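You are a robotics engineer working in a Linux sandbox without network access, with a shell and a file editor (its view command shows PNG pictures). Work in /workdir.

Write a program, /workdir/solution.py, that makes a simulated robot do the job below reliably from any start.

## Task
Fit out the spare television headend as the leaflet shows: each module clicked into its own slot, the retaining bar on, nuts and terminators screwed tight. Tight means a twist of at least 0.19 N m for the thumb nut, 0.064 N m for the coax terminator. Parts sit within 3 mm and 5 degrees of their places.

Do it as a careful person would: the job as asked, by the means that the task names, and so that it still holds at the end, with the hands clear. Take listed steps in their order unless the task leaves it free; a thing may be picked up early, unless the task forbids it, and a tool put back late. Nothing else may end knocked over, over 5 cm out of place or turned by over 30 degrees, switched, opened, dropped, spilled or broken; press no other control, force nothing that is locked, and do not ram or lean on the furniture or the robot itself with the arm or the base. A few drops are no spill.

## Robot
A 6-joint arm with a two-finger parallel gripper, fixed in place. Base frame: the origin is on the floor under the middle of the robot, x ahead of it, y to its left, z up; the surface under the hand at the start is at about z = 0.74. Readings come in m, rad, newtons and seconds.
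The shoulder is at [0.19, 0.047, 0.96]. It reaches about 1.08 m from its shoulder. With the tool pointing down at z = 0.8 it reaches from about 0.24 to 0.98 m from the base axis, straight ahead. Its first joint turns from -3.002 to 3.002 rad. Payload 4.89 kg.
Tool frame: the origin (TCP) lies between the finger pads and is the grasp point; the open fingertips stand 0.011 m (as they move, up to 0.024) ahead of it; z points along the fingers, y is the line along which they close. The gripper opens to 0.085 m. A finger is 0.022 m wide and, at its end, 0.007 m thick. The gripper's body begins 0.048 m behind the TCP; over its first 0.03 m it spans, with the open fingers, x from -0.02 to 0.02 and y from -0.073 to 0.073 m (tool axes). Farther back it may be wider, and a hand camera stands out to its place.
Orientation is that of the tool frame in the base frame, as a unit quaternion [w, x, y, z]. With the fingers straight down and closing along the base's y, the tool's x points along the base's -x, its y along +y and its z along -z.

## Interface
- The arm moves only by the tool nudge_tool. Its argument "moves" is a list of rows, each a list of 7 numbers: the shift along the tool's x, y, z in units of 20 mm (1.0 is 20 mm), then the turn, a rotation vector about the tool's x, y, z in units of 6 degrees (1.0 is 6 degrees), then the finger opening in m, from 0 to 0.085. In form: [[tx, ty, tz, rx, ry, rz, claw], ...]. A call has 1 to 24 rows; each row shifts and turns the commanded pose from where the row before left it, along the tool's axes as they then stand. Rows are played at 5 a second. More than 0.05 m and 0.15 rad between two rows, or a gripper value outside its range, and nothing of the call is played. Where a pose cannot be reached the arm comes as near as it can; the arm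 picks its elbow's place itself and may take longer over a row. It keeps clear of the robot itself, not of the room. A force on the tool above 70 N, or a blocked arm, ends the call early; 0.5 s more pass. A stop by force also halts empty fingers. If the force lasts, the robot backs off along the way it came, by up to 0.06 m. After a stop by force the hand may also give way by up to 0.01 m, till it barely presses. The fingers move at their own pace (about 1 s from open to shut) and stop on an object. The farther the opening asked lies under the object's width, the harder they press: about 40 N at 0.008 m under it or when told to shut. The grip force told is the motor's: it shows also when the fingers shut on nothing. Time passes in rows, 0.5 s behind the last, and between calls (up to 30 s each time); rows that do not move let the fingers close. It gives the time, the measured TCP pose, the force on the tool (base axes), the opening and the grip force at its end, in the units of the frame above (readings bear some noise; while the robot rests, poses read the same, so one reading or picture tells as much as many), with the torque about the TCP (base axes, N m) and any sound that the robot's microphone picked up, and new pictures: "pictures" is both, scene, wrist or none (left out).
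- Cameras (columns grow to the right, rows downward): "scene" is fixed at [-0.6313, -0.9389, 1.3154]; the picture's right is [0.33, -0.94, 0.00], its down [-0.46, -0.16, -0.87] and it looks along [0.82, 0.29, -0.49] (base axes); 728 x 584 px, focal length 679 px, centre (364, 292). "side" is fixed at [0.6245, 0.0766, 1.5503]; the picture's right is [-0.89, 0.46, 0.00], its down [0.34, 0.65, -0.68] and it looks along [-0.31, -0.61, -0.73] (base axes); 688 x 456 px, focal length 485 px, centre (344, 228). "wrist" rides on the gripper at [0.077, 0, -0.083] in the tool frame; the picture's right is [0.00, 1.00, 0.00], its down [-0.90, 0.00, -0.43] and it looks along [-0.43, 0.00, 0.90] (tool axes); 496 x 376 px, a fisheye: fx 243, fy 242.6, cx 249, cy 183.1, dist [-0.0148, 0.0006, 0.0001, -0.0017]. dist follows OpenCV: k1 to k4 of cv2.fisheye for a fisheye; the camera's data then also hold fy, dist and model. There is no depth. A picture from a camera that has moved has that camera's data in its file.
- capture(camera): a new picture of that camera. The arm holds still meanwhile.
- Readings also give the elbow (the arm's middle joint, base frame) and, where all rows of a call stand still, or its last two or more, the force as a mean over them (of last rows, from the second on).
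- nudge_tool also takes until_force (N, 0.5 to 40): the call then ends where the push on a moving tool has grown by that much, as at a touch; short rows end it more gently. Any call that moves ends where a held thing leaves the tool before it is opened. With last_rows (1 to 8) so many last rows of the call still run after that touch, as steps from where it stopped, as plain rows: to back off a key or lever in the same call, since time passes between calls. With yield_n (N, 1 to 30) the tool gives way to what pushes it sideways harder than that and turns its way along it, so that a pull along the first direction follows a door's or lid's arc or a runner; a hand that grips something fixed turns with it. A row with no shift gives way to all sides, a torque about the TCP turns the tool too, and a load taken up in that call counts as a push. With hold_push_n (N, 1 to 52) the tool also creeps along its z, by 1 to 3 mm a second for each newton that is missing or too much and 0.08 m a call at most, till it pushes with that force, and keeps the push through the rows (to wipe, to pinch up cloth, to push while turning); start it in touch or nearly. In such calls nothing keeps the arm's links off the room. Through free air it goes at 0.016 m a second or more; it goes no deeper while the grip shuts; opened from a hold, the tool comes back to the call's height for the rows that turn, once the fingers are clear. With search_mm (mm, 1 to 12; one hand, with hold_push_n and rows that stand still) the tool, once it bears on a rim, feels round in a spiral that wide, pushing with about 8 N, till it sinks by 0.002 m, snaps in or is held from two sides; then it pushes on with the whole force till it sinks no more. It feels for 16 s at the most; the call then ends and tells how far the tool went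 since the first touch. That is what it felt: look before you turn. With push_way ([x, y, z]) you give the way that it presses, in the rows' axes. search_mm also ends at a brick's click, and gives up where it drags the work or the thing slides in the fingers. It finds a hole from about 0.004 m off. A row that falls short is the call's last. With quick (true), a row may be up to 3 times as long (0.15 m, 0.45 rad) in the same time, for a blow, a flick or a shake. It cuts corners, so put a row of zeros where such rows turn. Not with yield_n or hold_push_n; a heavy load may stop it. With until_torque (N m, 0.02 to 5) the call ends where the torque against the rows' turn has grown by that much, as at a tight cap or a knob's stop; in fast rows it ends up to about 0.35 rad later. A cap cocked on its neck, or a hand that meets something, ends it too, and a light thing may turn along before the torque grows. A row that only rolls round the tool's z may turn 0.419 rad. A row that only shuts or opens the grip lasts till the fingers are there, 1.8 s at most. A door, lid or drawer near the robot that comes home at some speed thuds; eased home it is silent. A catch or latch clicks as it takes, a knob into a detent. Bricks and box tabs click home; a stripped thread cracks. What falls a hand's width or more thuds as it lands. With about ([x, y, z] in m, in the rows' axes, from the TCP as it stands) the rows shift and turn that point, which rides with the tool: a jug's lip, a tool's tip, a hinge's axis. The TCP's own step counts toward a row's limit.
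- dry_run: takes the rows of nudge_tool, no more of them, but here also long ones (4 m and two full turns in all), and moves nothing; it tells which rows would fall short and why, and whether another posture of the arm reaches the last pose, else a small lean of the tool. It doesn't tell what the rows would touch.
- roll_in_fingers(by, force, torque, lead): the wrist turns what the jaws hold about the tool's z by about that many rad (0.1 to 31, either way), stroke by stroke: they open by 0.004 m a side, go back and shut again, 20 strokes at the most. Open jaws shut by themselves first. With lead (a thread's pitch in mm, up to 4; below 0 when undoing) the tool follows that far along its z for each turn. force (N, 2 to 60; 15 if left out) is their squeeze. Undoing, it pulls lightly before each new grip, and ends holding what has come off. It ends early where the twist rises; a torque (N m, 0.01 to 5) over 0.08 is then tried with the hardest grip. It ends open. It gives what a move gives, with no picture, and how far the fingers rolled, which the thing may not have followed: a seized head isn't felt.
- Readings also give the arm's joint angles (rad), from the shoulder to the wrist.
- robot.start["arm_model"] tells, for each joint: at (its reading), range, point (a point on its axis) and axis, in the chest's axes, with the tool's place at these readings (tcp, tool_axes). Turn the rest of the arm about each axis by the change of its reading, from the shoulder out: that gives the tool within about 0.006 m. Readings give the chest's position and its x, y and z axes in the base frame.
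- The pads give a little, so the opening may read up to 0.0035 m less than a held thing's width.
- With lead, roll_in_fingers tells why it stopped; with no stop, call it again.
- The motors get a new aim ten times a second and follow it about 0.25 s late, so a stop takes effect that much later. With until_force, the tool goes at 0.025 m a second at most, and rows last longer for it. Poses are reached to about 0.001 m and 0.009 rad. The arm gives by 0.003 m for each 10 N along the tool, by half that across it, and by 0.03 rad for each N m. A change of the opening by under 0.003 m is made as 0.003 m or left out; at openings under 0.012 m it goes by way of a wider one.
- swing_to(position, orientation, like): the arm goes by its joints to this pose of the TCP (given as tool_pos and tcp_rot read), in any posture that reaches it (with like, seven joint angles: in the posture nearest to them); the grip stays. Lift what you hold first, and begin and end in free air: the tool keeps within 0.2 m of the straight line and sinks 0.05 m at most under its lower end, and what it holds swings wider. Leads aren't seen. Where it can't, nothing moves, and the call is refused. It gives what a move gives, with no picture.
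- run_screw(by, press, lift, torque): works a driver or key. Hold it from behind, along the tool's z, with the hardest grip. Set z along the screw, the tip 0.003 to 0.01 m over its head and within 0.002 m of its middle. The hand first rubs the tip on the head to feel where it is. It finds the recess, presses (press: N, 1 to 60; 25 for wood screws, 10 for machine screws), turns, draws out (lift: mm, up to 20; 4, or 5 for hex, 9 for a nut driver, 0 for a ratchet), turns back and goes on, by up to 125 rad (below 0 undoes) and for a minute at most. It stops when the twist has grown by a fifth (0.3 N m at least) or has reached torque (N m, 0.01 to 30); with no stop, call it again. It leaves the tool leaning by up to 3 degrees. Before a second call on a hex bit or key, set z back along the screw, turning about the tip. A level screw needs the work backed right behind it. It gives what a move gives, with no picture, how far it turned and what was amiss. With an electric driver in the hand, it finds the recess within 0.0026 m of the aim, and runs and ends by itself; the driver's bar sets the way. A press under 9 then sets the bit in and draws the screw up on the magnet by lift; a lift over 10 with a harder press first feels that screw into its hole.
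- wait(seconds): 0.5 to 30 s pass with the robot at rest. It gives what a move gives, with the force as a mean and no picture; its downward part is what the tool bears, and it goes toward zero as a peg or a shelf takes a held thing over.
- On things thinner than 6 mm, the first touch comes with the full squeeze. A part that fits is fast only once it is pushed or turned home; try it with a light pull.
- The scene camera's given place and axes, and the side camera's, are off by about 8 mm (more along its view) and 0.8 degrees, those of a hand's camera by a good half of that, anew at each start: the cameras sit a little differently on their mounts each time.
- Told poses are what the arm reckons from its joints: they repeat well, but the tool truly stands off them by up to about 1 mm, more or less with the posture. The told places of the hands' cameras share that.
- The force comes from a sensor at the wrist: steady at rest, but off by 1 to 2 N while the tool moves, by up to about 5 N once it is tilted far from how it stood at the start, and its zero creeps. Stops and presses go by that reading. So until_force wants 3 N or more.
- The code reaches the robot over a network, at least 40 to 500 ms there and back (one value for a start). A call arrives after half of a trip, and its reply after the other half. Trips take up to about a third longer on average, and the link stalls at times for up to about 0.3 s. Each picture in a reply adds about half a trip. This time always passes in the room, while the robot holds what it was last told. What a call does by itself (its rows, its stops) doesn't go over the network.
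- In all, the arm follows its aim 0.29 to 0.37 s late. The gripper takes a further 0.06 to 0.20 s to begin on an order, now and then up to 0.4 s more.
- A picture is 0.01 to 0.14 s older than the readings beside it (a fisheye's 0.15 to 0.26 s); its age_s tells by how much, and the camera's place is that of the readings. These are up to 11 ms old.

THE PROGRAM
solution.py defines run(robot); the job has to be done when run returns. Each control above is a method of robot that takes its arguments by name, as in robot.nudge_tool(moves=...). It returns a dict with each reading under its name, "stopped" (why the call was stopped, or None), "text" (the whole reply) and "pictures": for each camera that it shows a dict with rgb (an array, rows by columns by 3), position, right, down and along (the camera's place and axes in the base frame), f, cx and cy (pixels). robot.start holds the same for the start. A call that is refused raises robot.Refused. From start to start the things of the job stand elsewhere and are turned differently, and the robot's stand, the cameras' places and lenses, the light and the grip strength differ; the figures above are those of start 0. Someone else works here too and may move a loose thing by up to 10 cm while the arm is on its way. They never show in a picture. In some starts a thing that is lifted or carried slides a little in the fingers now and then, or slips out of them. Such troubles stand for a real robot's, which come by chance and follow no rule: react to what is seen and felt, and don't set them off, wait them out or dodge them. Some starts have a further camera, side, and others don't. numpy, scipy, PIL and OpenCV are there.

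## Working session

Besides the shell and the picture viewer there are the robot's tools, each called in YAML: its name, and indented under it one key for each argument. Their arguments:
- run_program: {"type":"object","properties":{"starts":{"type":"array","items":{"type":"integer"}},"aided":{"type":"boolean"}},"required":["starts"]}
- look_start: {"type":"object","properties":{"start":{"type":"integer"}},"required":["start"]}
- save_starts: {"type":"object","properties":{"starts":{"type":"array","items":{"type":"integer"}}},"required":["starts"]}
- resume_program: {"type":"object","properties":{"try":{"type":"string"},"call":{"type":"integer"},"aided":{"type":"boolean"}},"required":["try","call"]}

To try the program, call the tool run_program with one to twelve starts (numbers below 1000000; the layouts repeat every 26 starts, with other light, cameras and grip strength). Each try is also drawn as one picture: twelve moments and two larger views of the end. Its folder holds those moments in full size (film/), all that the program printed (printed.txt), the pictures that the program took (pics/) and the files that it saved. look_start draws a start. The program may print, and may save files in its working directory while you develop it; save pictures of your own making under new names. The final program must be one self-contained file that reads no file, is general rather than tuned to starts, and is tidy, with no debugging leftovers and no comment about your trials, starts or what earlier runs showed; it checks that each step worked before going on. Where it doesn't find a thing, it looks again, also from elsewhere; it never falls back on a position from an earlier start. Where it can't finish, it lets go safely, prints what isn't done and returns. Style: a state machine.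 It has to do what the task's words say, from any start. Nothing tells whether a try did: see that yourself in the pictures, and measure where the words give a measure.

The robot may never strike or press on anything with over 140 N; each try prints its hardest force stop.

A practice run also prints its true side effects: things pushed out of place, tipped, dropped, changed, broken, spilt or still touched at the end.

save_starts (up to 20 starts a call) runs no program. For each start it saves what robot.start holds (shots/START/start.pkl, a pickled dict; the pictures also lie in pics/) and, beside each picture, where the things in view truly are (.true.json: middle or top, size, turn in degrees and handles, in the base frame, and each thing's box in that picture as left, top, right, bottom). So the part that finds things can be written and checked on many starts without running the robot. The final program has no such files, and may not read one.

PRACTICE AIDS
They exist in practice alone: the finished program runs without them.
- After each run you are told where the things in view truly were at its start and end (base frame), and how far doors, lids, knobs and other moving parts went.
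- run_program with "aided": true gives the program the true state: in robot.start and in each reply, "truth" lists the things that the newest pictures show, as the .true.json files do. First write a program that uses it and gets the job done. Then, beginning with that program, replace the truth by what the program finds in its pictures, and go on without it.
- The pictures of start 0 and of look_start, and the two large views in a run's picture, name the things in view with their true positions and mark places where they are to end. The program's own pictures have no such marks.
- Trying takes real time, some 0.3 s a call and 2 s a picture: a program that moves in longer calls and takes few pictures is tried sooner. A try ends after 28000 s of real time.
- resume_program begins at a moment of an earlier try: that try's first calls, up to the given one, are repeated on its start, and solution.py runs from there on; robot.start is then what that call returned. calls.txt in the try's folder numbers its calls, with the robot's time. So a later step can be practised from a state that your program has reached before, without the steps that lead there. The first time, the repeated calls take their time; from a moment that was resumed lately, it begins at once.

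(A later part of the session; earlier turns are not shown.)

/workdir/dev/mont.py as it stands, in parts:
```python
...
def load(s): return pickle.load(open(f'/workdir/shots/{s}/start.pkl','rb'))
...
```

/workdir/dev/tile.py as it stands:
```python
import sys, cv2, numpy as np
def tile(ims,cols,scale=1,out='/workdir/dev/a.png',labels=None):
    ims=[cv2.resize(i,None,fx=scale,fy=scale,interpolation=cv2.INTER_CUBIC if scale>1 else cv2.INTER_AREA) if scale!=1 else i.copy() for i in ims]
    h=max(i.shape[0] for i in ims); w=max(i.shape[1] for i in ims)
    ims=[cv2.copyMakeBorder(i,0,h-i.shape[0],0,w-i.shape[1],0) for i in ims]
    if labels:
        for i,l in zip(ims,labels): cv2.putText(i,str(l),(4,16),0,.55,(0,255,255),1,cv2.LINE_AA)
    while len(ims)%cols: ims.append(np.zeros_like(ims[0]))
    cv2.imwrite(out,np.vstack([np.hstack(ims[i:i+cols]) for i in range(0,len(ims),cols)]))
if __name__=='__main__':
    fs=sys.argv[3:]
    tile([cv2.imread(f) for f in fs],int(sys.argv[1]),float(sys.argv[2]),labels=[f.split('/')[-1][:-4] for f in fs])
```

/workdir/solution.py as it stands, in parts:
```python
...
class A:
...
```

View /workdir/dev/a.png

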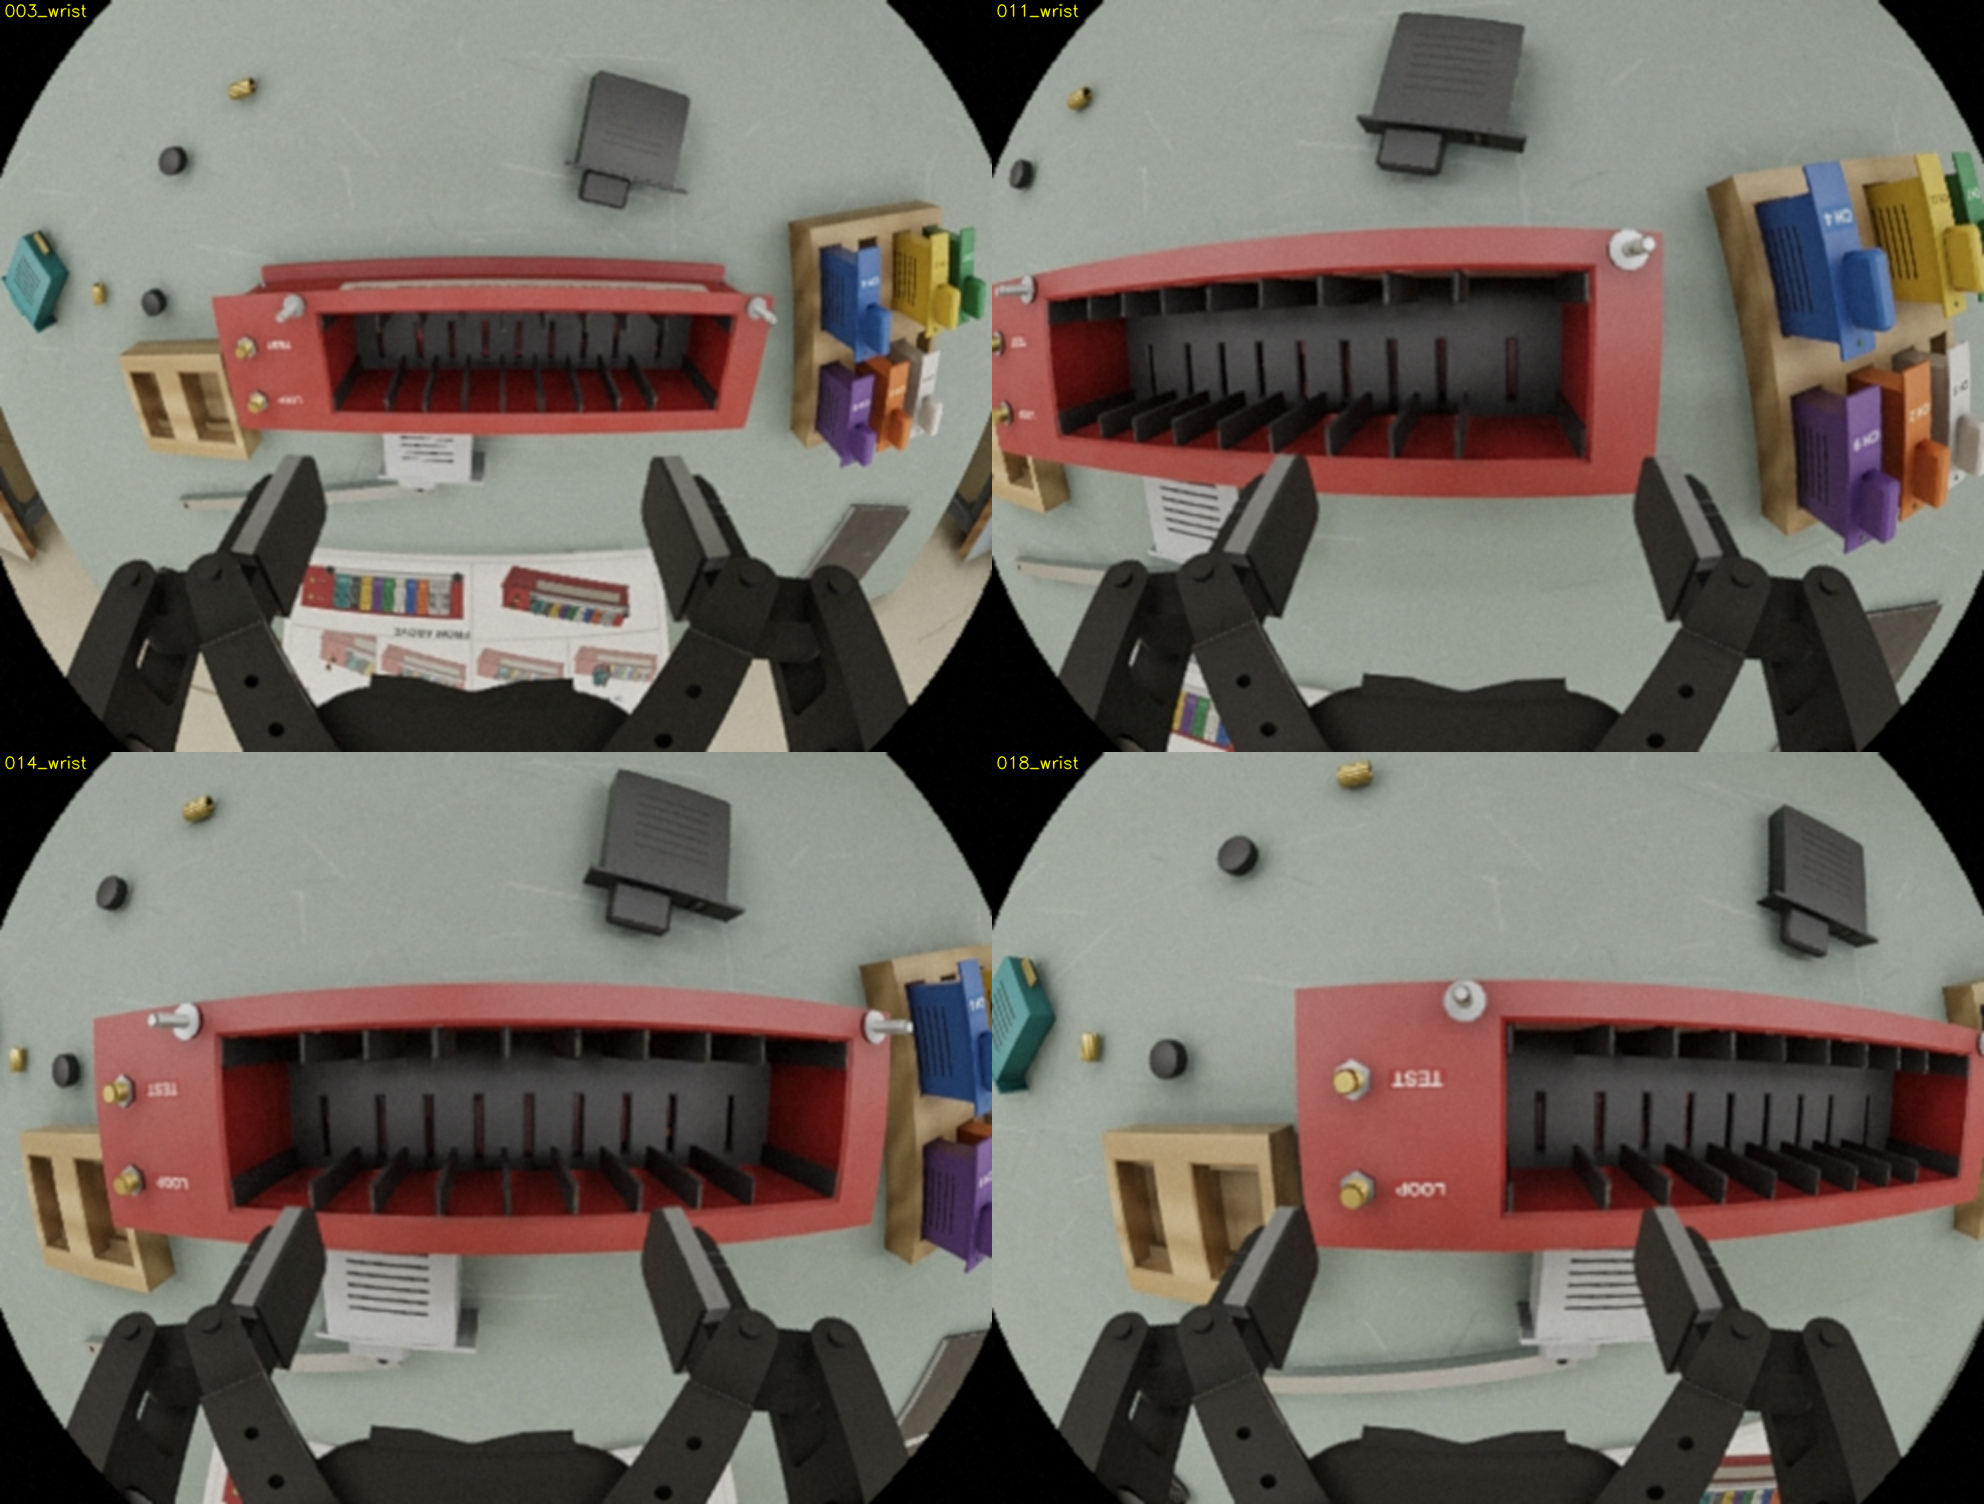

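```bash
mkdir -p /workdir/src && cd /workdir && cat > src/a_geom.py <<'E'
import cv2
import numpy as np
from scipy.spatial.transform import Rotation

# --------------------------------------------------------------------------------------------
# Poses are 4 x 4 matrices; lengths are in metres and angles in radians.
# --------------------------------------------------------------------------------------------
MM = 1e-3
DEG = np.pi / 180
UP = np.array([0.0, 0.0, 1.0])


def pose(xyz=(0, 0, 0), rotvec=(0, 0, 0)):
    T = np.eye(4)
    T[:3, :3] = cv2.Rodrigues(np.array(rotvec, float))[0]
    T[:3, 3] = xyz
    return T


def shift(x=0.0, y=0.0, z=0.0):
    return pose((x, y, z))


def rot_x(a):
    return pose(rotvec=(a, 0, 0))


def rot_y(a):
    return pose(rotvec=(0, a, 0))


def rot_z(a):
    return pose(rotvec=(0, 0, a))


def inv(T):
    out = np.eye(4)
    out[:3, :3] = T[:3, :3].T
    out[:3, 3] = -T[:3, :3].T @ T[:3, 3]
    return out


def apply(T, points):
    return np.asarray(points, float) @ T[:3, :3].T + T[:3, 3]


def unit(v):
    v = np.asarray(v, float)
    return v / np.maximum(np.linalg.norm(v, axis=-1, keepdims=True), 1e-12)


def wrap(a):
    return (a + np.pi) % (2 * np.pi) - np.pi


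def rotvec_of(T):
    return Rotation.from_matrix(T[:3, :3]).as_rotvec()


def yaw_of(T):
    return np.arctan2(T[1, 0], T[0, 0])


def gap(A, B):
    """Distance and angle between two poses."""
    return np.linalg.norm(A[:3, 3] - B[:3, 3]), np.linalg.norm(rotvec_of(inv(A) @ B))


def blend(A, B, s):
    T = A @ pose(rotvec=s * rotvec_of(inv(A) @ B))
    T[:3, 3] = (1 - s) * A[:3, 3] + s * B[:3, 3]
    return T


def frame(origin, y_axis, z_axis):
    T = np.eye(4)
    T[:3, 2] = unit(z_axis)
    T[:3, 0] = unit(np.cross(y_axis, z_axis))
    T[:3, 1] = np.cross(T[:3, 2], T[:3, 0])
    T[:3, 3] = origin
    return T


DOWN = rot_y(np.pi)


class Kinematics:
    """Closed-form model of the arm, in the elbow-up, wrist-down posture."""

    def __init__(self, start):
        model = start["arm_model"]
        points = np.array(model["point"]) + start["chest position"]
        tcp = np.array(model["tcp"]) + start["chest position"]
        side = np.array(model["axis"][1])
        tool_z = np.array(model["axis"][6])

        def in_plane(v):
            return np.linalg.norm(v - side * (v @ side))

        self.base = points[0]
        self.upper = in_plane(points[3] - points[1])
        self.fore = in_plane(points[4] - points[3])
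        self.offset = (points[5] - points[0]) @ side
        self.wrist = -(tcp - points[5]) @ np.array(model["axis"][5])
        self.hand = (tcp - points[5]) @ tool_z
        self.limits = np.delete(np.array(model["range"]), 2, axis=0)

    def links(self, q):
        """Frames of the shoulder, the elbow, the wrist's first joint and the tool."""
        shoulder = shift(*self.base) @ rot_z(q[0]) @ rot_y(q[1])
        elbow = shoulder @ shift(z=self.upper) @ rot_y(q[2])
        wrist = elbow @ shift(z=self.fore) @ rot_y(-q[3])
        tool = (wrist @ shift(self.wrist, self.offset) @ rot_x(np.pi / 2 - q[4]) @ DOWN
                @ rot_z(q[5]) @ shift(z=self.hand))
        return shoulder, elbow, wrist, tool

    def forward(self, q):
        return self.links(q)[3]

    def solve(self, T):
        """Joint angles for a tool pose, or None where the arm cannot take it."""
        z = T[:3, 2]
        centre = T[:3, 3] - self.hand * z - self.base
        radius = np.hypot(centre[0], centre[1])
        if radius < self.offset + 0.08:
            return None
        q0 = wrap(np.arctan2(centre[1], centre[0]) - np.arcsin(self.offset / radius))
        out = np.array([np.cos(q0), np.sin(q0), 0.0])
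        side = np.array([-out[1], out[0], 0.0])
        q4 = np.arccos(np.clip(z @ side, -1, 1))
        pitch = np.arctan2(-z @ out, -z[2])
        ahead = np.cos(pitch) * out - np.sin(pitch) * UP
        q5 = np.arctan2(T[:3, 1] @ ahead, -T[:3, 0] @ ahead)
        joint = centre - self.wrist * ahead
        r, h = joint @ out, joint[2]
        cos_elbow = (r * r + h * h - self.upper ** 2 - self.fore ** 2) / (2 * self.upper * self.fore)
        if abs(cos_elbow) > 1:
            return None
        q2 = np.arccos(cos_elbow)
        q1 = np.arctan2(r, h) - np.arctan2(self.fore * np.sin(q2), self.upper + self.fore * cos_elbow)
        q = np.array([q0, q1, q2, q1 + q2 - pitch, q4, q5])
        margin = np.array([0.05, 0.05, 0.15, 0.05, 0.05, 0.06])
        inside = np.all(q > self.limits[:, 0] + margin) and np.all(q < self.limits[:, 1] - margin)
        return q if inside and 0.4 < q4 < np.pi - 0.4 else None
E
cat > dev/t_kin.py <<'E'
import sys,pickle; sys.path.insert(0,'/workdir/src')
from a_geom import *
def tool(r):
    T=np.eye(4); q=r['tcp_rot']; T[:3,:3]=Rotation.from_quat([*q[1:],q[0]]).as_matrix(); T[:3,3]=r['tool_pos']; return T
d=pickle.load(open('/workdir/shots/0/start.pkl','rb'))
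K=Kinematics(d); print(K.__dict__)
for n,c,w in pickle.load(open('/workdir/runs/004_start0/log.pkl','rb')):
    q=np.delete(w['joint angles'],2); T=tool(w)
    print(np.round(gap(K.forward(q),T),4), np.round(K.solve(T)-q,3))
    p=c['pictures']['wrist']; C=np.eye(4); C[:3,:3]=np.array([p['right'],p['down'],p['along']]).T; C[:3,3]=p['position']
    X=inv(T)@C; print('   ',np.round(X[:3,3],4),np.round(rotvec_of(X),4))
E
python3 dev/t_kin.py
```

```text
{'base': array([0.06  , 0.    , 0.9599]), 'upper': np.float64(0.4249706401256557), 'fore': np.float64(0.391975981297638), 'offset': np.float64(0.13403476), 'wrist': np.float64(0.1000372), 'hand': np.float64(0.24200694), 'limits': array([[-2.96706,  2.96706],
       [-1.65806,  1.95477],
       [ 0.03491,  2.86234],
       [-1.15192,  4.76475],
       [-2.96706,  2.96706],
       [-3.05433,  3.05433]])}
[0.0004 0.0013] [ 0.    -0.001  0.001 -0.     0.001 -0.   ]
    [ 0.0757  0.     -0.0824] [-0.3502 -0.3493  1.5429]
[0.0002 0.0011] [-0.     0.     0.     0.     0.    -0.001]
    [ 0.0759  0.     -0.083 ] [-0.3492 -0.3498  1.5431]
[0.001  0.0018] [-0.     0.    -0.002 -0.001  0.     0.001]
    [ 0.076  -0.0002 -0.0827] [-0.3496 -0.3497  1.5413]
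[0.0013 0.0026] [-0.001 -0.    -0.001 -0.001  0.001  0.001]
    [ 0.0756  0.0001 -0.0825] [-0.3494 -0.3499  1.5404]
[0.0004 0.001 ] [-0.001  0.    -0.001 -0.002 -0.001 -0.001]
    [ 0.0759 -0.0002 -0.0829] [-0.3479 -0.3504  1.5415]
[0.0006 0.0014] [ 0.001  0.    -0.001 -0.001  0.    -0.001]
    [ 0.076  -0.0004 -0.0828] [-0.3494 -0.3504  1.5418]
[0.0004 0.0024] [ 0.001  0.    -0.    -0.     0.002 -0.   ]
    [ 0.0773 -0.0008 -0.0824] [-0.3489 -0.3497  1.5423]
```

```bash
cd /workdir && cat > dev/basic.py <<'E'
import sys,pickle,time; sys.path.insert(0,'/workdir/src')
from a_geom import *
np.set_printoptions(suppress=True,linewidth=160,precision=4)
def tool(r):
    T=np.eye(4); q=r['tcp_rot']; T[:3,:3]=Rotation.from_quat([*q[1:],q[0]]).as_matrix(); T[:3,3]=r['tool_pos']; return T
def camT(p):
    C=np.eye(4); C[:3,:3]=Rotation.from_matrix(np.array([p['right'],p['down'],p['along']]).T).as_matrix(); C[:3,3]=p['position']; return C
X0=frame([.077,0,-.083],[-.902,0,-.431],[-.431,0,.902])
class B:
    def __init__(s,r):
        s.r=r; s.l=r.start; s.log=[]; s.claw=.085
        s.K=Kinematics(pickle.load(open('/workdir/shots/0/start.pkl','rb')))
    @property
    def T(s): return tool(s.l)
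    def rows(s,Ts,T0=None):
        T=s.T if T0 is None else T0; out=[]
        for N in Ts:
            D=inv(T)@N; out.append([*map(float,D[:3,3]/.02),*map(float,rotvec_of(D)/(6*DEG)),float(s.claw)]); T=N
        return out
    def play(s,Ts,still=0,**k):
        rows=s.rows(Ts)+[[0,0,0,0,0,0,s.claw]]*still
        for i in range(0,len(rows),24):
            s.l=s.r.nudge_tool(moves=rows[i:i+24],**k)
            if s.l['stopped']: print('STOP',s.l['stopped']); break
        return s.l
    def line(s,T,step=.04,still=0,**k):
        T0=s.T; d,a=gap(T0,T); n=int(max(1,np.ceil(d/step),np.ceil(a/.13)))
        return s.play([blend(T0,T,(i+1)/n) for i in range(n)],still,**k)
    def joint(s,T,still=0,**k):
        q0=s.K.solve(s.T); q1=s.K.solve(T)
        if q1 is None: print('unreachable'); return None
        n=1
        while True:
            Ts=[s.K.forward(q0+(q1-q0)*i/n) for i in range(n+1)]
            g=np.array([gap(a,b) for a,b in zip(Ts,Ts[1:])]).max(0)
            if g[0]<.045 and g[1]<.14: break
            n+=1
        return s.play(Ts[1:],still,**k)
    def grip(s,w,n=1):
        s.claw=w; s.l=s.r.nudge_tool(moves=[[0,0,0,0,0,0,w]]*n); return s.l
    def snap(s,name,cam='wrist'):
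        c=s.r.capture(camera=cam); s.log.append((name,c['pictures'][cam],{k:v for k,v in s.l.items() if k!='pictures'},c.get('truth'))); return c['pictures'][cam]
    def look(s,name,tgt,dist,az,tilt=0,snap=True):
        """camera looks at tgt from dist; tool x points to azimuth az; tilt = camera axis from vertical (+ = looks toward -x tool)"""
        C=shift(*tgt)@rot_z(az+np.pi)@DOWN@rot_y(-tilt+.4456)@pose(rotvec=rotvec_of(X0))@shift(z=-dist)
        T=C@inv(X0)
        if s.joint(T,still=2) is not None and snap: s.snap(name)
    def brief(s,tag=''):
        l=s.l; print(tag,'t',l['time'],'p',l['tool_pos'],'F',l['contact_force'],l.get('mean force',''),'M',l['moment'],'o',l['opening'],'g',l['grip_force'],'stop',l['stopped'],{k:v for k,v in l.items() if k not in KNOWN})
    def save(s): pickle.dump(s.log,open('log.pkl','wb'))
KNOWN={'stopped','text','time','tool_pos','tcp_rot','contact_force','moment','opening','grip_force','joint angles','elbow','chest position','chest axes','pictures','truth','mean force','arm_model'}
E
cat > solution.py <<'E'
import sys; sys.path.insert(0,'/workdir/dev')
from basic import *
def run(robot):
    b=B(robot)
    T=b.T@shift(.03,.02,.01)
    b.line(T); print('aim',T[:3,3])
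    def rep(t):
        print(t,b.l['time'],(b.T[:3,3]-T[:3,3])*1e3, rotvec_of(inv(T)@b.T)*1e3)
    rep('arrive')
    for i in range(4):
        b.l=robot.wait(seconds=.5); rep('wait')
    for i in range(4):
        b.grip(.085); rep('zero')
    for i in range(6):
        b.l=robot.nudge_tool(moves=[[0,.015,0,0,0,0,.085]]); rep('step y .3')
    for i in range(4):
        b.line(T); rep('again')
    for i in range(3):
        b.l=robot.nudge_tool(moves=[[0,0,0,0,0,0,.085]],pictures='wrist'); rep('pic')
        X=inv(b.T)@camT(b.l['pictures']['wrist']); print('   X',X[:3,3],rotvec_of(X))
    for i in range(4):
        b.line(T@shift(.03*(-1)**i,.02*(-1)**(i//2),0)); b.line(T,still=3,pictures='wrist'); rep('back')
        X=inv(b.T)@camT(b.l['pictures']['wrist']); print('   X',X[:3,3],rotvec_of(X))
        b.l=robot.wait(seconds=1); rep('wait')
    print(robot.dry_run(moves=[[0,0,1,0,0,0,.085]]))
E
```

```text
(no output)
```

run_program:
  starts: [3,4,5,6]

```text
start 3: the program ran to its end; ended at 37 s after 35 calls; force stops 0; side effects: none; picture: runs/005_start3/film.png
truly, at the start (base frame, m): retaining bar middle [0.541, 0.534, 0.747], turned 154.0 degrees; power module middle [0.691, 0.008, 0.763], turned -179.0 degrees; fan module middle [0.555, 0.136, 0.758], turned -57.0 degrees; channel card middle [0.303, 0.777, 0.799], turned -30.0 degrees; channel card middle [0.288, 0.659, 0.799], turned -30.0 degrees; channel card middle [0.263, 0.8, 0.799], turned -30.0 degrees; channel card middle [0.169, 0.727, 0.799], turned -30.0 degrees; channel card middle [0.343, 0.754, 0.799], turned -30.0 degrees; channel card middle [0.209, 0.704, 0.799], turned -30.0 degrees; blank filler middle [0.198, 0.501, 0.752], turned 134.0 degrees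; thumb nut middle [0.377, 0.372, 0.748], turned 160.0 degrees; thumb nut middle [0.615, 0.207, 0.748], turned 158.0 degrees; coax terminator middle [0.742, 0.384, 0.747], turned 134.0 degrees; coax terminator middle [0.472, 0.193, 0.747], turned -64.0 degrees; headend chassis middle [0.438, 0.438, 0.799], turned -45.0 degrees; module stand middle [0.698, 0.278, 0.758], turned -45.0 degrees
truly, at the end (base frame, m): retaining bar middle [0.541, 0.534, 0.747], turned 154.0 degrees; power module middle [0.691, 0.008, 0.763], turned -179.0 degrees; fan module middle [0.555, 0.136, 0.758], turned -57.0 degrees; channel card middle [0.303, 0.777, 0.799], turned -30.0 degrees; channel card middle [0.288, 0.659, 0.799], turned -30.0 degrees; channel card middle [0.263, 0.8, 0.799], turned -30.0 degrees; channel card middle [0.169, 0.727, 0.799], turned -30.0 degrees; channel card middle [0.343, 0.754, 0.799], turned -30.0 degrees; channel card middle [0.209, 0.704, 0.799], turned -30.0 degrees; blank filler middle [0.198, 0.501, 0.752], turned 134.0 degrees; thumb nut middle [0.377, 0.372, 0.748], turned 160.0 degrees; thumb nut middle [0.615, 0.207, 0.748], turned 158.0 degrees; coax terminator middle [0.742, 0.384, 0.747], turned 134.0 degrees; coax terminator middle [0.472, 0.193, 0.747], turned -64.0 degrees; headend chassis middle [0.438, 0.438, 0.799], turned -45.0 degrees; module stand middle [0.698, 0.278, 0.758], turned -45.0 degrees
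aim [0.4414 0.3935 1.0808]
arrive 1.0 [-0.2 -0.3 -0.2] [2. 0. 0.]
wait 2.0 [-0.1 -0.2 -0.1] [0. 0. 0.]
wait 3.1 [-0.1 -0.2 -0.1] [0. 0. 0.]
wait 4.1 [-0.1 -0.2 -0.1] [0. 0. 0.]
wait 5.2 [-0.1 -0.2 -0.1] [0. 0. 0.]
zero 6.1 [-0.1 -0.2 -0.1] [0. 0. 0.]
zero 7.0 [-0.1 -0.2 -0.1] [0. 0. 0.]
zero 7.9 [-0.1 -0.2 -0.1] [0. 0. 0.]
zero 8.8 [-0.1 -0.2 -0.1] [0. 0. 0.]
step y .3 9.8 [-0.1 -0.2 -0.1] [0. 0. 0.]
step y .3 10.7 [-0.1 -0.2 -0.1] [0. 0. 0.]
step y .3 11.6 [0.  1.2 0.3] [0. 0. 0.]
step y .3 12.5 [0.  1.2 0.3] [0. 0. 0.]
step y .3 13.4 [0.  1.2 0.3] [0. 0. 0.]
step y .3 14.3 [0.  1.2 0.3] [0. 0. 0.]
again 15.2 [0.  1.2 0.3] [0. 0. 0.]
again 16.1 [ 0.2 -0.8 -1. ] [0. 0. 0.]
again 17.0 [-0.3  0.   0.1] [0. 0. 0.]
again 17.9 [-0.3  0.   0.1] [0. 0. 0.]
pic 18.9 [-0.3  0.   0.1] [0. 0. 0.]
   X [ 0.0774 -0.0015 -0.0821] [-0.3486 -0.3477  1.5415]
pic 19.8 [-0.3  0.   0.1] [0. 0. 0.]
   X [ 0.0774 -0.0015 -0.0821] [-0.3485 -0.3478  1.5415]
pic 20.7 [-0.3  0.   0.1] [0. 0. 0.]
   X [ 0.0774 -0.0015 -0.0821] [-0.3486 -0.3478  1.5415]
back 23.2 [-0.8  0.4 -0.1] [0. 0. 0.]
   X [ 0.0772 -0.0015 -0.0823] [-0.3486 -0.3478  1.5413]
wait 24.8 [-0.8  0.4 -0.1] [0. 0. 0.]
back 27.2 [0.  0.1 0. ] [0. 0. 0.]
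   X [ 0.0774 -0.0015 -0.0821] [-0.3486 -0.3478  1.5415]
wait 28.8 [0.  0.1 0. ] [0. 0. 0.]
back 31.2 [ 0.3  0.4 -0.5] [0. 0. 0.]
   X [ 0.0773 -0.0012 -0.0823] [-0.3483 -0.3481  1.5416]
wait 32.8 [ 0.3  0.4 -0.4] [0. 0. 0.]
back 35.2 [-0.5 -0.1  0.3] [0. 0. 0.]
   X [ 0.077  -0.0013 -0.082 ] [-0.3487 -0.348   1.5417]
wait 36.8 [-0.4 -0.1  0.2] [0. 0. 0.]
{'stopped': None, 'text': 'every row is in reach', 'every row is in reach': '', 'pictures': {}}

start 4: the program ran to its end; ended at 36 s after 35 calls; force stops 0; side effects: none; picture: runs/005_start4/film.png
truly, at the start (base frame, m): retaining bar middle [0.652, -0.579, 0.747], turned 52.0 degrees; power module middle [0.429, -0.89, 0.763], turned -107.0 degrees; fan module middle [0.186, -0.997, 0.758], turned -124.0 degrees; channel card middle [0.652, -0.413, 0.799], turned -137.0 degrees; channel card middle [0.544, -0.363, 0.799], turned -137.0 degrees; channel card middle [0.686, -0.381, 0.799], turned -137.0 degrees; channel card middle [0.645, -0.269, 0.799], turned -137.0 degrees; channel card middle [0.619, -0.444, 0.799], turned -137.0 degrees; channel card middle [0.611, -0.301, 0.799], turned -137.0 degrees; blank filler middle [0.455, -0.321, 0.752], turned 140.0 degrees; thumb nut middle [0.231, -0.49, 0.748], turned -160.0 degrees; thumb nut middle [0.187, -0.813, 0.748], turned -69.0 degrees; coax terminator middle [0.05, -0.828, 0.747], turned 105.0 degrees; coax terminator middle [0.028, -0.875, 0.747], turned -170.0 degrees; card stand middle [0.633, -0.358, 0.758], turned -137.0 degrees
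truly, at the end (base frame, m): retaining bar middle [0.652, -0.579, 0.747], turned 52.0 degrees; power module middle [0.429, -0.89, 0.763], turned -107.0 degrees; fan module middle [0.186, -0.997, 0.758], turned -124.0 degrees; channel card middle [0.652, -0.413, 0.799], turned -137.0 degrees; channel card middle [0.544, -0.363, 0.799], turned -137.0 degrees; channel card middle [0.686, -0.381, 0.799], turned -137.0 degrees; channel card middle [0.645, -0.269, 0.799], turned -137.0 degrees; channel card middle [0.619, -0.444, 0.799], turned -137.0 degrees; channel card middle [0.611, -0.301, 0.799], turned -137.0 degrees; blank filler middle [0.455, -0.321, 0.752], turned 140.0 degrees; thumb nut middle [0.231, -0.49, 0.748], turned -160.0 degrees; thumb nut middle [0.187, -0.813, 0.748], turned -69.0 degrees; coax terminator middle [0.05, -0.828, 0.747], turned 105.0 degrees; coax terminator middle [0.028, -0.875, 0.747], turned -170.0 degrees; card stand middle [0.633, -0.358, 0.758], turned -137.0 degrees
aim [ 0.5167 -0.1177  1.0856]
arrive 0.9 [-0.1 -0.3 -0.2] [ 0. -2.  0.]
wait 2.0 [ 0.  -0.3 -0.2] [0. 0. 0.]
wait 3.1 [ 0.  -0.3 -0.2] [0. 0. 0.]
wait 4.1 [ 0.  -0.3 -0.2] [0. 0. 0.]
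wait 5.2 [ 0.  -0.3 -0.2] [0. 0. 0.]
zero 6.1 [ 0.  -0.3 -0.2] [0. 0. 0.]
zero 7.0 [ 0.  -0.3 -0.2] [0. 0. 0.]
zero 7.8 [ 0.  -0.3 -0.2] [0. 0. 0.]
zero 8.7 [ 0.  -0.3 -0.2] [0. 0. 0.]
step y .3 9.6 [ 0.  -0.3 -0.2] [0. 0. 0.]
step y .3 10.5 [ 0.5  0.5 -0.4] [0. 0. 0.]
step y .3 11.4 [ 0.5  0.4 -0.4] [0. 0. 0.]
step y .3 12.3 [-0.3  1.1 -0.2] [0. 0. 0.]
step y .3 13.2 [ 0.   1.7 -0.1] [0. 0. 0.]
step y .3 14.1 [-0.1  1.7 -0.1] [0. 0. 0.]
again 14.9 [ 0.1 -0.5  0. ] [0. 0. 0.]
again 15.8 [ 0.5  0.6 -0.1] [0. 0. 0.]
again 16.7 [ 0.1 -0.4  0.1] [0. 0. 0.]
again 17.6 [-0.8  0.2  0.1] [0. 0. 0.]
pic 18.5 [-0.8  0.2  0.1] [0. 0. 0.]
   X [ 0.0779  0.0002 -0.0823] [-0.3492 -0.3477  1.5433]
pic 19.4 [-0.8  0.2  0.1] [0. 0. 0.]
   X [ 0.0779  0.0002 -0.0823] [-0.3492 -0.3477  1.5433]
pic 20.3 [-0.8  0.2  0.1] [0. 0. 0.]
   X [ 0.0779  0.0002 -0.0823] [-0.3492 -0.3478  1.5432]
back 22.8 [ 0.4 -0.5 -0.9] [0. 0. 0.]
   X [ 0.0781  0.0002 -0.0824] [-0.3494 -0.3476  1.5434]
wait 24.4 [ 0.4 -0.5 -0.9] [0. 0. 0.]
back 26.7 [-0.1 -0.6 -0.2] [ 0.  0. -2.]
   X [ 0.0778  0.0004 -0.0822] [-0.3491 -0.3481  1.545 ]
wait 28.3 [-0.1 -0.6 -0.3] [ 0.  0. -2.]
back 30.7 [ 0.6 -0.5  0.3] [ 0.  0. -2.]
   X [ 0.0778  0.0004 -0.0825] [-0.3493 -0.3484  1.5449]
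wait 32.3 [ 0.5 -0.5  0.4] [ 0.  0. -2.]
back 34.7 [ 0.3 -0.1  0. ] [-2.  0.  6.]
   X [ 0.0778  0.0003 -0.0827] [-0.3478 -0.3497  1.5456]
wait 36.3 [ 0.3 -0.1  0. ] [-2.  0.  6.]
{'stopped': None, 'text': 'every row is in reach', 'every row is in reach': '', 'pictures': {}}

start 5: the program ran to its end; ended at 40 s after 35 calls; force stops 0; side effects: none; picture: runs/005_start5/film.png
truly, at the start (base frame, m): retaining bar middle [0.528, -0.127, 0.747], turned 107.0 degrees; power module middle [0.662, -0.525, 0.763], turned -26.0 degrees; fan module middle [0.775, -0.705, 0.758], turned -154.0 degrees; channel card middle [0.779, 0.172, 0.799], turned -66.0 degrees; channel card middle [0.697, 0.086, 0.799], turned -66.0 degrees; channel card middle [0.76, 0.214, 0.799], turned -66.0 degrees; channel card middle [0.641, 0.212, 0.799], turned -66.0 degrees; channel card middle [0.797, 0.13, 0.799], turned -66.0 degrees; channel card middle [0.66, 0.17, 0.799], turned -66.0 degrees; blank filler middle [0.834, -0.104, 0.752], turned 36.0 degrees; thumb nut middle [0.554, -0.512, 0.748], turned 39.0 degrees; thumb nut middle [0.598, -0.64, 0.748], turned 100.0 degrees; coax terminator middle [0.652, -0.716, 0.747], turned 91.0 degrees; coax terminator middle [0.606, -0.362, 0.747], turned 142.0 degrees; headend chassis middle [0.72, -0.2, 0.799], turned -90.0 degrees; card stand middle [0.721, 0.172, 0.758], turned -66.0 degrees
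truly, at the end (base frame, m): retaining bar middle [0.528, -0.127, 0.747], turned 107.0 degrees; power module middle [0.662, -0.525, 0.763], turned -26.0 degrees; fan module middle [0.775, -0.705, 0.758], turned -154.0 degrees; channel card middle [0.779, 0.172, 0.799], turned -66.0 degrees; channel card middle [0.697, 0.086, 0.799], turned -66.0 degrees; channel card middle [0.76, 0.214, 0.799], turned -66.0 degrees; channel card middle [0.641, 0.212, 0.799], turned -66.0 degrees; channel card middle [0.797, 0.13, 0.799], turned -66.0 degrees; channel card middle [0.66, 0.17, 0.799], turned -66.0 degrees; blank filler middle [0.834, -0.104, 0.752], turned 36.0 degrees; thumb nut middle [0.554, -0.512, 0.748], turned 39.0 degrees; thumb nut middle [0.598, -0.64, 0.748], turned 100.0 degrees; coax terminator middle [0.652, -0.716, 0.747], turned 91.0 degrees; coax terminator middle [0.606, -0.362, 0.747], turned 142.0 degrees; headend chassis middle [0.72, -0.2, 0.799], turned -90.0 degrees; card stand middle [0.721, 0.172, 0.758], turned -66.0 degrees
aim [ 0.4922 -0.0687  1.0071]
arrive 1.0 [ 0.4199  0.2    -0.26  ] [ 0. -2.  0.]
wait 2.2 [ 0.5199  0.     -0.16  ] [0. 0. 0.]
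wait 3.3 [ 0.5199  0.     -0.16  ] [0. 0. 0.]
wait 4.5 [ 0.5199  0.     -0.16  ] [0. 0. 0.]
wait 5.6 [ 0.5199  0.     -0.16  ] [0. 0. 0.]
zero 6.6 [ 0.5199  0.     -0.16  ] [0. 0. 0.]
zero 7.6 [ 0.5199  0.     -0.16  ] [0. 0. 0.]
zero 8.6 [ 0.5199  0.     -0.16  ] [0. 0. 0.]
zero 9.5 [ 0.5199  0.     -0.16  ] [0. 0. 0.]
step y .3 10.5 [ 0.5199  0.     -0.16  ] [0. 0. 0.]
step y .3 11.5 [ 0.5199  0.     -0.16  ] [0. 0. 0.]
step y .3 12.5 [ 0.0199  1.4    -0.06  ] [0. 0. 0.]
step y .3 13.5 [ 0.0199  1.2    -0.16  ] [0. 0. 0.]
step y .3 14.5 [ 0.0199  1.2    -0.16  ] [0. 0. 0.]
step y .3 15.5 [0.4199 2.     0.04  ] [0. 0. 0.]
again 16.4 [-0.3801  0.1    -0.06  ] [0. 0. 0.]
again 17.4 [-0.3801  0.1    -0.06  ] [0. 0. 0.]
again 18.4 [ 0.6199 -0.2    -0.06  ] [0. 0. 0.]
again 19.4 [-0.3801  0.3    -0.06  ] [0. 0. 0.]
pic 20.4 [-0.4801  0.3    -0.06  ] [0. 0. 0.]
   X [ 0.0769 -0.001  -0.0823] [-0.3492 -0.3484  1.542 ]
pic 21.5 [-0.4801  0.3    -0.06  ] [0. 0. 0.]
   X [ 0.0769 -0.001  -0.0823] [-0.3492 -0.3484  1.5421]
pic 22.5 [-0.4801  0.3    -0.06  ] [0. 0. 0.]
   X [ 0.0769 -0.0011 -0.0823] [-0.3492 -0.3484  1.542 ]
back 25.2 [-0.3801  0.1    -0.16  ] [-2.     4.    -0.002]
   X [ 0.0772 -0.001  -0.0824] [-0.3482 -0.3492  1.5416]
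wait 26.9 [-0.3801  0.1    -0.06  ] [-2.     4.    -0.002]
back 29.6 [ 0.1199 -0.9    -0.06  ] [ 2.    -6.     0.002]
   X [ 0.0768 -0.0008 -0.0823] [-0.3471 -0.3474  1.5419]
wait 31.3 [ 0.1199 -0.9    -0.06  ] [ 2.    -6.     0.002]
back 33.9 [-0.3801 -0.4     0.64  ] [-2.     4.    -0.002]
   X [ 0.0768 -0.0008 -0.0825] [-0.3481 -0.3488  1.5416]
wait 35.6 [-0.4801 -0.4     0.64  ] [-2.     4.    -0.002]
back 38.2 [-0.2801  0.5    -0.26  ] [ 2.    -4.     0.002]
   X [ 0.0769 -0.0013 -0.0825] [-0.348  -0.3485  1.5417]
wait 39.9 [-0.2801  0.5    -0.26  ] [ 2.    -4.     0.002]
{'stopped': None, 'text': 'every row is in reach', 'every row is in reach': '', 'pictures': {}}

start 6: the program ran to its end; ended at 41 s after 35 calls; force stops 0; side effects: none; picture: runs/005_start6/film.png
truly, at the start (base frame, m): retaining bar middle [0.258, -0.436, 0.747], turned -147.0 degrees; power module middle [-0.051, -0.955, 0.763], turned 88.0 degrees; fan module middle [0.491, -0.762, 0.758], turned 12.0 degrees; channel card middle [0.67, -0.507, 0.799], turned -144.0 degrees; channel card middle [0.568, -0.445, 0.799], turned -144.0 degrees; channel card middle [0.707, -0.481, 0.799], turned -144.0 degrees; channel card middle [0.68, -0.364, 0.799], turned -144.0 degrees; channel card middle [0.632, -0.534, 0.799], turned -144.0 degrees; channel card middle [0.643, -0.391, 0.799], turned -144.0 degrees; blank filler middle [0.637, -0.636, 0.752], turned 125.0 degrees; thumb nut middle [0.053, -0.643, 0.748], turned -61.0 degrees; thumb nut middle [0.094, -0.848, 0.748], turned -129.0 degrees; coax terminator middle [0.151, -0.661, 0.747], turned 86.0 degrees; coax terminator middle [-0.001, -0.712, 0.747], turned 140.0 degrees; headend chassis middle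 [0.368, -0.651, 0.799], turned -135.0 degrees
truly, at the end (base frame, m): retaining bar middle [0.258, -0.436, 0.747], turned -147.0 degrees; power module middle [-0.051, -0.955, 0.763], turned 88.0 degrees; fan module middle [0.491, -0.762, 0.758], turned 12.0 degrees; channel card middle [0.67, -0.507, 0.799], turned -144.0 degrees; channel card middle [0.568, -0.445, 0.799], turned -144.0 degrees; channel card middle [0.707, -0.481, 0.799], turned -144.0 degrees; channel card middle [0.68, -0.364, 0.799], turned -144.0 degrees; channel card middle [0.632, -0.534, 0.799], turned -144.0 degrees; channel card middle [0.643, -0.391, 0.799], turned -144.0 degrees; blank filler middle [0.637, -0.636, 0.752], turned 125.0 degrees; thumb nut middle [0.053, -0.643, 0.748], turned -61.0 degrees; thumb nut middle [0.094, -0.848, 0.748], turned -129.0 degrees; coax terminator middle [0.151, -0.661, 0.747], turned 86.0 degrees; coax terminator middle [-0.001, -0.712, 0.747], turned 140.0 degrees; headend chassis middle [0.368, -0.651, 0.799], turned -135.0 degrees
aim [ 0.246  -0.3783  1.0885]
arrive 1.1 [ 0.1 -0.1  0.1] [ 2. -2.  0.]
wait 2.2 [ 0.1 -0.1  0.2] [0. 0. 0.]
wait 3.3 [ 0.1 -0.1  0.2] [0. 0. 0.]
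wait 4.5 [ 0.1 -0.1  0.2] [0. 0. 0.]
wait 5.6 [ 0.1 -0.1  0.2] [0. 0. 0.]
zero 6.7 [ 0.1 -0.1  0.2] [0. 0. 0.]
zero 7.7 [ 0.1 -0.1  0.2] [0. 0. 0.]
zero 8.7 [ 0.1 -0.1  0.2] [0. 0. 0.]
zero 9.7 [ 0.1 -0.1  0.2] [0. 0. 0.]
step y .3 10.8 [ 0.1 -0.1  0.2] [0. 0. 0.]
step y .3 11.8 [-0.5  0.5  0.2] [0. 0. 0.]
step y .3 12.8 [-0.5  0.5  0.3] [0. 0. 0.]
step y .3 13.9 [-0.5  0.5  0.3] [0. 0. 0.]
step y .3 14.9 [-0.5  0.5  0.3] [0. 0. 0.]
step y .3 16.0 [0.3 1.6 0.1] [0. 0. 0.]
again 17.0 [-0.4  0.3  0.3] [0. 0. 0.]
again 18.0 [ 0.1 -0.4 -0.8] [0. 0. 0.]
again 19.1 [-0.1 -0.2  0.8] [0. 0. 0.]
again 20.1 [-0.6  0.8 -0.4] [0. 0. 0.]
pic 21.1 [-0.6  0.8 -0.3] [0. 0. 0.]
   X [ 0.0773  0.0008 -0.0822] [-0.3497 -0.3489  1.542 ]
pic 22.2 [-0.6  0.8 -0.4] [0. 0. 0.]
   X [ 0.0773  0.0008 -0.0823] [-0.3496 -0.3489  1.542 ]
pic 23.3 [-0.6  0.8 -0.4] [0. 0. 0.]
   X [ 0.0773  0.0008 -0.0823] [-0.3497 -0.3489  1.542 ]
back 26.1 [-0.4 -0.1  0.1] [0. 0. 0.]
   X [ 0.0771  0.001  -0.0824] [-0.3496 -0.3489  1.5421]
wait 27.8 [-0.4 -0.1  0.1] [0. 0. 0.]
back 30.4 [-0.   0.6 -0.1] [0. 0. 0.]
   X [ 0.0773  0.0008 -0.0825] [-0.3499 -0.3487  1.5418]
wait 32.2 [-0.   0.6 -0.1] [0. 0. 0.]
back 34.8 [ 0.3 -0.  -0.2] [0. 0. 0.]
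   X [ 0.0775  0.0011 -0.0823] [-0.35   -0.3488  1.542 ]
wait 36.5 [ 0.2 -0.  -0.2] [0. 0. 0.]
back 39.2 [ 0.6 -0.4  0.4] [0. 0. 0.]
   X [ 0.0774  0.0008 -0.0823] [-0.3496 -0.3488  1.5421]
wait 40.9 [ 0.7 -0.4  0.4] [0. 0. 0.]
{'stopped': None, 'text': 'every row is in reach', 'every row is in reach': '', 'pictures': {}}
```

```bash
cd /workdir; ls -la --time-style=full-iso runs/*/printed.txt; cat runs/*_start3/printed.txt
```

```text
-rw-r--r-- 1 agent agent 3913 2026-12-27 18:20:49.134775645 +0000 runs/004_start0/printed.txt
-rw-r--r-- 1 agent agent 1664 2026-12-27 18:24:33.189454004 +0000 runs/005_start3/printed.txt
-rw-r--r-- 1 agent agent 1709 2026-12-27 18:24:36.279784820 +0000 runs/005_start4/printed.txt
-rw-r--r-- 1 agent agent 2055 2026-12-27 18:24:36.487335012 +0000 runs/005_start5/printed.txt
-rw-r--r-- 1 agent agent 1689 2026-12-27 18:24:37.910775645 +0000 runs/005_start6/printed.txt
aim [0.4414 0.3935 1.0808]
arrive 1.0 [-0.2 -0.3 -0.2] [2. 0. 0.]
wait 2.0 [-0.1 -0.2 -0.1] [0. 0. 0.]
wait 3.1 [-0.1 -0.2 -0.1] [0. 0. 0.]
wait 4.1 [-0.1 -0.2 -0.1] [0. 0. 0.]
wait 5.2 [-0.1 -0.2 -0.1] [0. 0. 0.]
zero 6.1 [-0.1 -0.2 -0.1] [0. 0. 0.]
zero 7.0 [-0.1 -0.2 -0.1] [0. 0. 0.]
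zero 7.9 [-0.1 -0.2 -0.1] [0. 0. 0.]
zero 8.8 [-0.1 -0.2 -0.1] [0. 0. 0.]
step y .3 9.8 [-0.1 -0.2 -0.1] [0. 0. 0.]
step y .3 10.7 [-0.1 -0.2 -0.1] [0. 0. 0.]
step y .3 11.6 [0.  1.2 0.3] [0. 0. 0.]
step y .3 12.5 [0.  1.2 0.3] [0. 0. 0.]
step y .3 13.4 [0.  1.2 0.3] [0. 0. 0.]
step y .3 14.3 [0.  1.2 0.3] [0. 0. 0.]
again 15.2 [0.  1.2 0.3] [0. 0. 0.]
again 16.1 [ 0.2 -0.8 -1. ] [0. 0. 0.]
again 17.0 [-0.3  0.   0.1] [0. 0. 0.]
again 17.9 [-0.3  0.   0.1] [0. 0. 0.]
pic 18.9 [-0.3  0.   0.1] [0. 0. 0.]
   X [ 0.0774 -0.0015 -0.0821] [-0.3486 -0.3477  1.5415]
pic 19.8 [-0.3  0.   0.1] [0. 0. 0.]
   X [ 0.0774 -0.0015 -0.0821] [-0.3485 -0.3478  1.5415]
pic 20.7 [-0.3  0.   0.1] [0. 0. 0.]
   X [ 0.0774 -0.0015 -0.0821] [-0.3486 -0.3478  1.5415]
back 23.2 [-0.8  0.4 -0.1] [0. 0. 0.]
   X [ 0.0772 -0.0015 -0.0823] [-0.3486 -0.3478  1.5413]
wait 24.8 [-0.8  0.4 -0.1] [0. 0. 0.]
back 27.2 [0.  0.1 0. ] [0. 0. 0.]
   X [ 0.0774 -0.0015 -0.0821] [-0.3486 -0.3478  1.5415]
wait 28.8 [0.  0.1 0. ] [0. 0. 0.]
back 31.2 [ 0.3  0.4 -0.5] [0. 0. 0.]
   X [ 0.0773 -0.0012 -0.0823] [-0.3483 -0.3481  1.5416]
wait 32.8 [ 0.3  0.4 -0.4] [0. 0. 0.]
back 35.2 [-0.5 -0.1  0.3] [0. 0. 0.]
   X [ 0.077  -0.0013 -0.082 ] [-0.3487 -0.348   1.5417]
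wait 36.8 [-0.4 -0.1  0.2] [0. 0. 0.]
{'stopped': None, 'text': 'every row is in reach', 'every row is in reach': '', 'pictures': {}}
```

```bash
cd /workdir && cat > solution.py <<'E'
import sys; sys.path.insert(0,'/workdir/dev')
from basic import *
def run(robot):
    b=B(robot)
    CH=shift(.438,.438,.74)@rot_z(-45*DEG)
    az=-135*DEG
    for a,t,d,x in [(0,0,.3,0),(0,25,.22,0),(0,55,.26,0),(90,20,.25,-.05),(90,50,.25,-.12),(-90,20,.25,.05),(-90,50,.25,.12),(-140,40,.27,0.),(0,0,.17,.12),(0,0,.17,-.12),(0,0,.17,0),(0,60,.2,.13),(0,60,.2,-.13)]:
        b.look('chassis',apply(CH,[x,0,.1]),d,az+a*DEG,t*DEG)
    def around(name,p,azs,d,tilts=(0,55)):
        b.line(shift(z=max(0,.98-b.T[2,3]))@b.T)
        b.look(name,p,.33,azs[0]*DEG,0,snap=False)
        for a in azs:
            for t in tilts: b.look(name,p,d+.035*(t>40),a*DEG,t*DEG)
    around('power',[.691,.008,.765],[180,-90,-179+270,-20],.18)
    around('fan',[.555,.136,.76],[-147,-57,123],.19)
    around('term',[.472,.193,.747],[-154,-64,116],.14)
    around('filler',[.198,.501,.755],[-136,134,-46],.24,(0,45))
    around('mstand',[.698,.278,.77],[-135,-45],.19,(0,35))
    around('cards',[.256,.74,.83],[-120,-30,150],.2,(0,45))
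    around('nut',[.615,.207,.75],[-135],.17,(0,45))
    around('bar',[.541,.534,.75],[-135],.28,(0,))
    b.line(shift(z=max(0,1.02-b.T[2,3]))@b.T)
    cam=np.array(robot.start['pictures']['scene']['position']); al=np.array(robot.start['pictures']['scene']['along'])
    p=cam+al*.55; p[2]=1.0; a=np.arctan2(-al[1],-al[0])
    for da in (0,-np.pi/2):
        b.joint(shift(*p)@rot_z(a+da+np.pi)@DOWN,still=2)
        for w in (.085,.04,.012):
            b.grip(w,3); b.snap('hand','scene'); b.snap('fingers')
    b.save()
E
```

```text
(no output)
```

run_program:
  starts: [3]
  aided: true

```text
start 3: the program crashed; ended at 210 s after 123 calls; force stops 0; side effects: none; picture: runs/006_start3/film.png
truly, at the start (base frame, m): retaining bar middle [0.541, 0.534, 0.747], turned 154.0 degrees; power module middle [0.691, 0.008, 0.763], turned -179.0 degrees; fan module middle [0.555, 0.136, 0.758], turned -57.0 degrees; channel card middle [0.303, 0.777, 0.799], turned -30.0 degrees; channel card middle [0.288, 0.659, 0.799], turned -30.0 degrees; channel card middle [0.263, 0.8, 0.799], turned -30.0 degrees; channel card middle [0.169, 0.727, 0.799], turned -30.0 degrees; channel card middle [0.343, 0.754, 0.799], turned -30.0 degrees; channel card middle [0.209, 0.704, 0.799], turned -30.0 degrees; blank filler middle [0.198, 0.501, 0.752], turned 134.0 degrees; thumb nut middle [0.377, 0.372, 0.748], turned 160.0 degrees; thumb nut middle [0.615, 0.207, 0.748], turned 158.0 degrees; coax terminator middle [0.742, 0.384, 0.747], turned 134.0 degrees; coax terminator middle [0.472, 0.193, 0.747], turned -64.0 degrees; headend chassis middle [0.438, 0.438, 0.799], turned -45.0 degrees; module stand middle [0.698, 0.278, 0.758], turned -45.0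 degrees
truly, at the end (base frame, m): retaining bar middle [0.541, 0.534, 0.747], turned 154.0 degrees; power module middle [0.691, 0.008, 0.763], turned -179.0 degrees; fan module middle [0.488, 0.101, 0.758], turned -72.0 degrees; channel card middle [0.303, 0.777, 0.799], turned -30.0 degrees; channel card middle [0.288, 0.659, 0.799], turned -30.0 degrees; channel card middle [0.263, 0.8, 0.799], turned -30.0 degrees; channel card middle [0.169, 0.727, 0.799], turned -30.0 degrees; channel card middle [0.343, 0.754, 0.799], turned -30.0 degrees; channel card middle [0.209, 0.704, 0.799], turned -30.0 degrees; blank filler middle [0.198, 0.501, 0.752], turned 134.0 degrees; thumb nut middle [0.377, 0.372, 0.748], turned 160.0 degrees; thumb nut middle [0.615, 0.207, 0.748], turned 158.0 degrees; coax terminator middle [0.742, 0.384, 0.747], turned 134.0 degrees; coax terminator middle [0.472, 0.193, 0.747], turned -64.0 degrees; leaflet middle [0.746, 0.656, 0.873], turned -38.0 degrees; headend chassis middle [0.438, 0.438, 0.799], turned -45.0 degrees
unreachable
unreachable
unreachable
Traceback (most recent call last):
  File "solution.py", line 26, in run
    b.joint(shift(*p)@rot_z(a+da+np.pi)@DOWN,still=2)
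    ~~~~~~~^^^^^^^^^^^^^^^^^^^^^^^^^^^^^^^^^^^^^^^^^^
  File "/workdir/dev/basic.py", line 34, in joint
    Ts=[s.K.forward(q0+(q1-q0)*i/n) for i in range(n+1)]
                        ~~^~~
TypeError: unsupported operand type(s) for -: 'float' and 'NoneType'
```

```bash
cd /workdir && ls runs/006_start3/pics/*_wrist.png | wc -l; F=($(ls runs/006_start3/pics/*_wrist.png)); python3 dev/tile.py 4 1 ${F[@]:1:24}
```

```text
51
```

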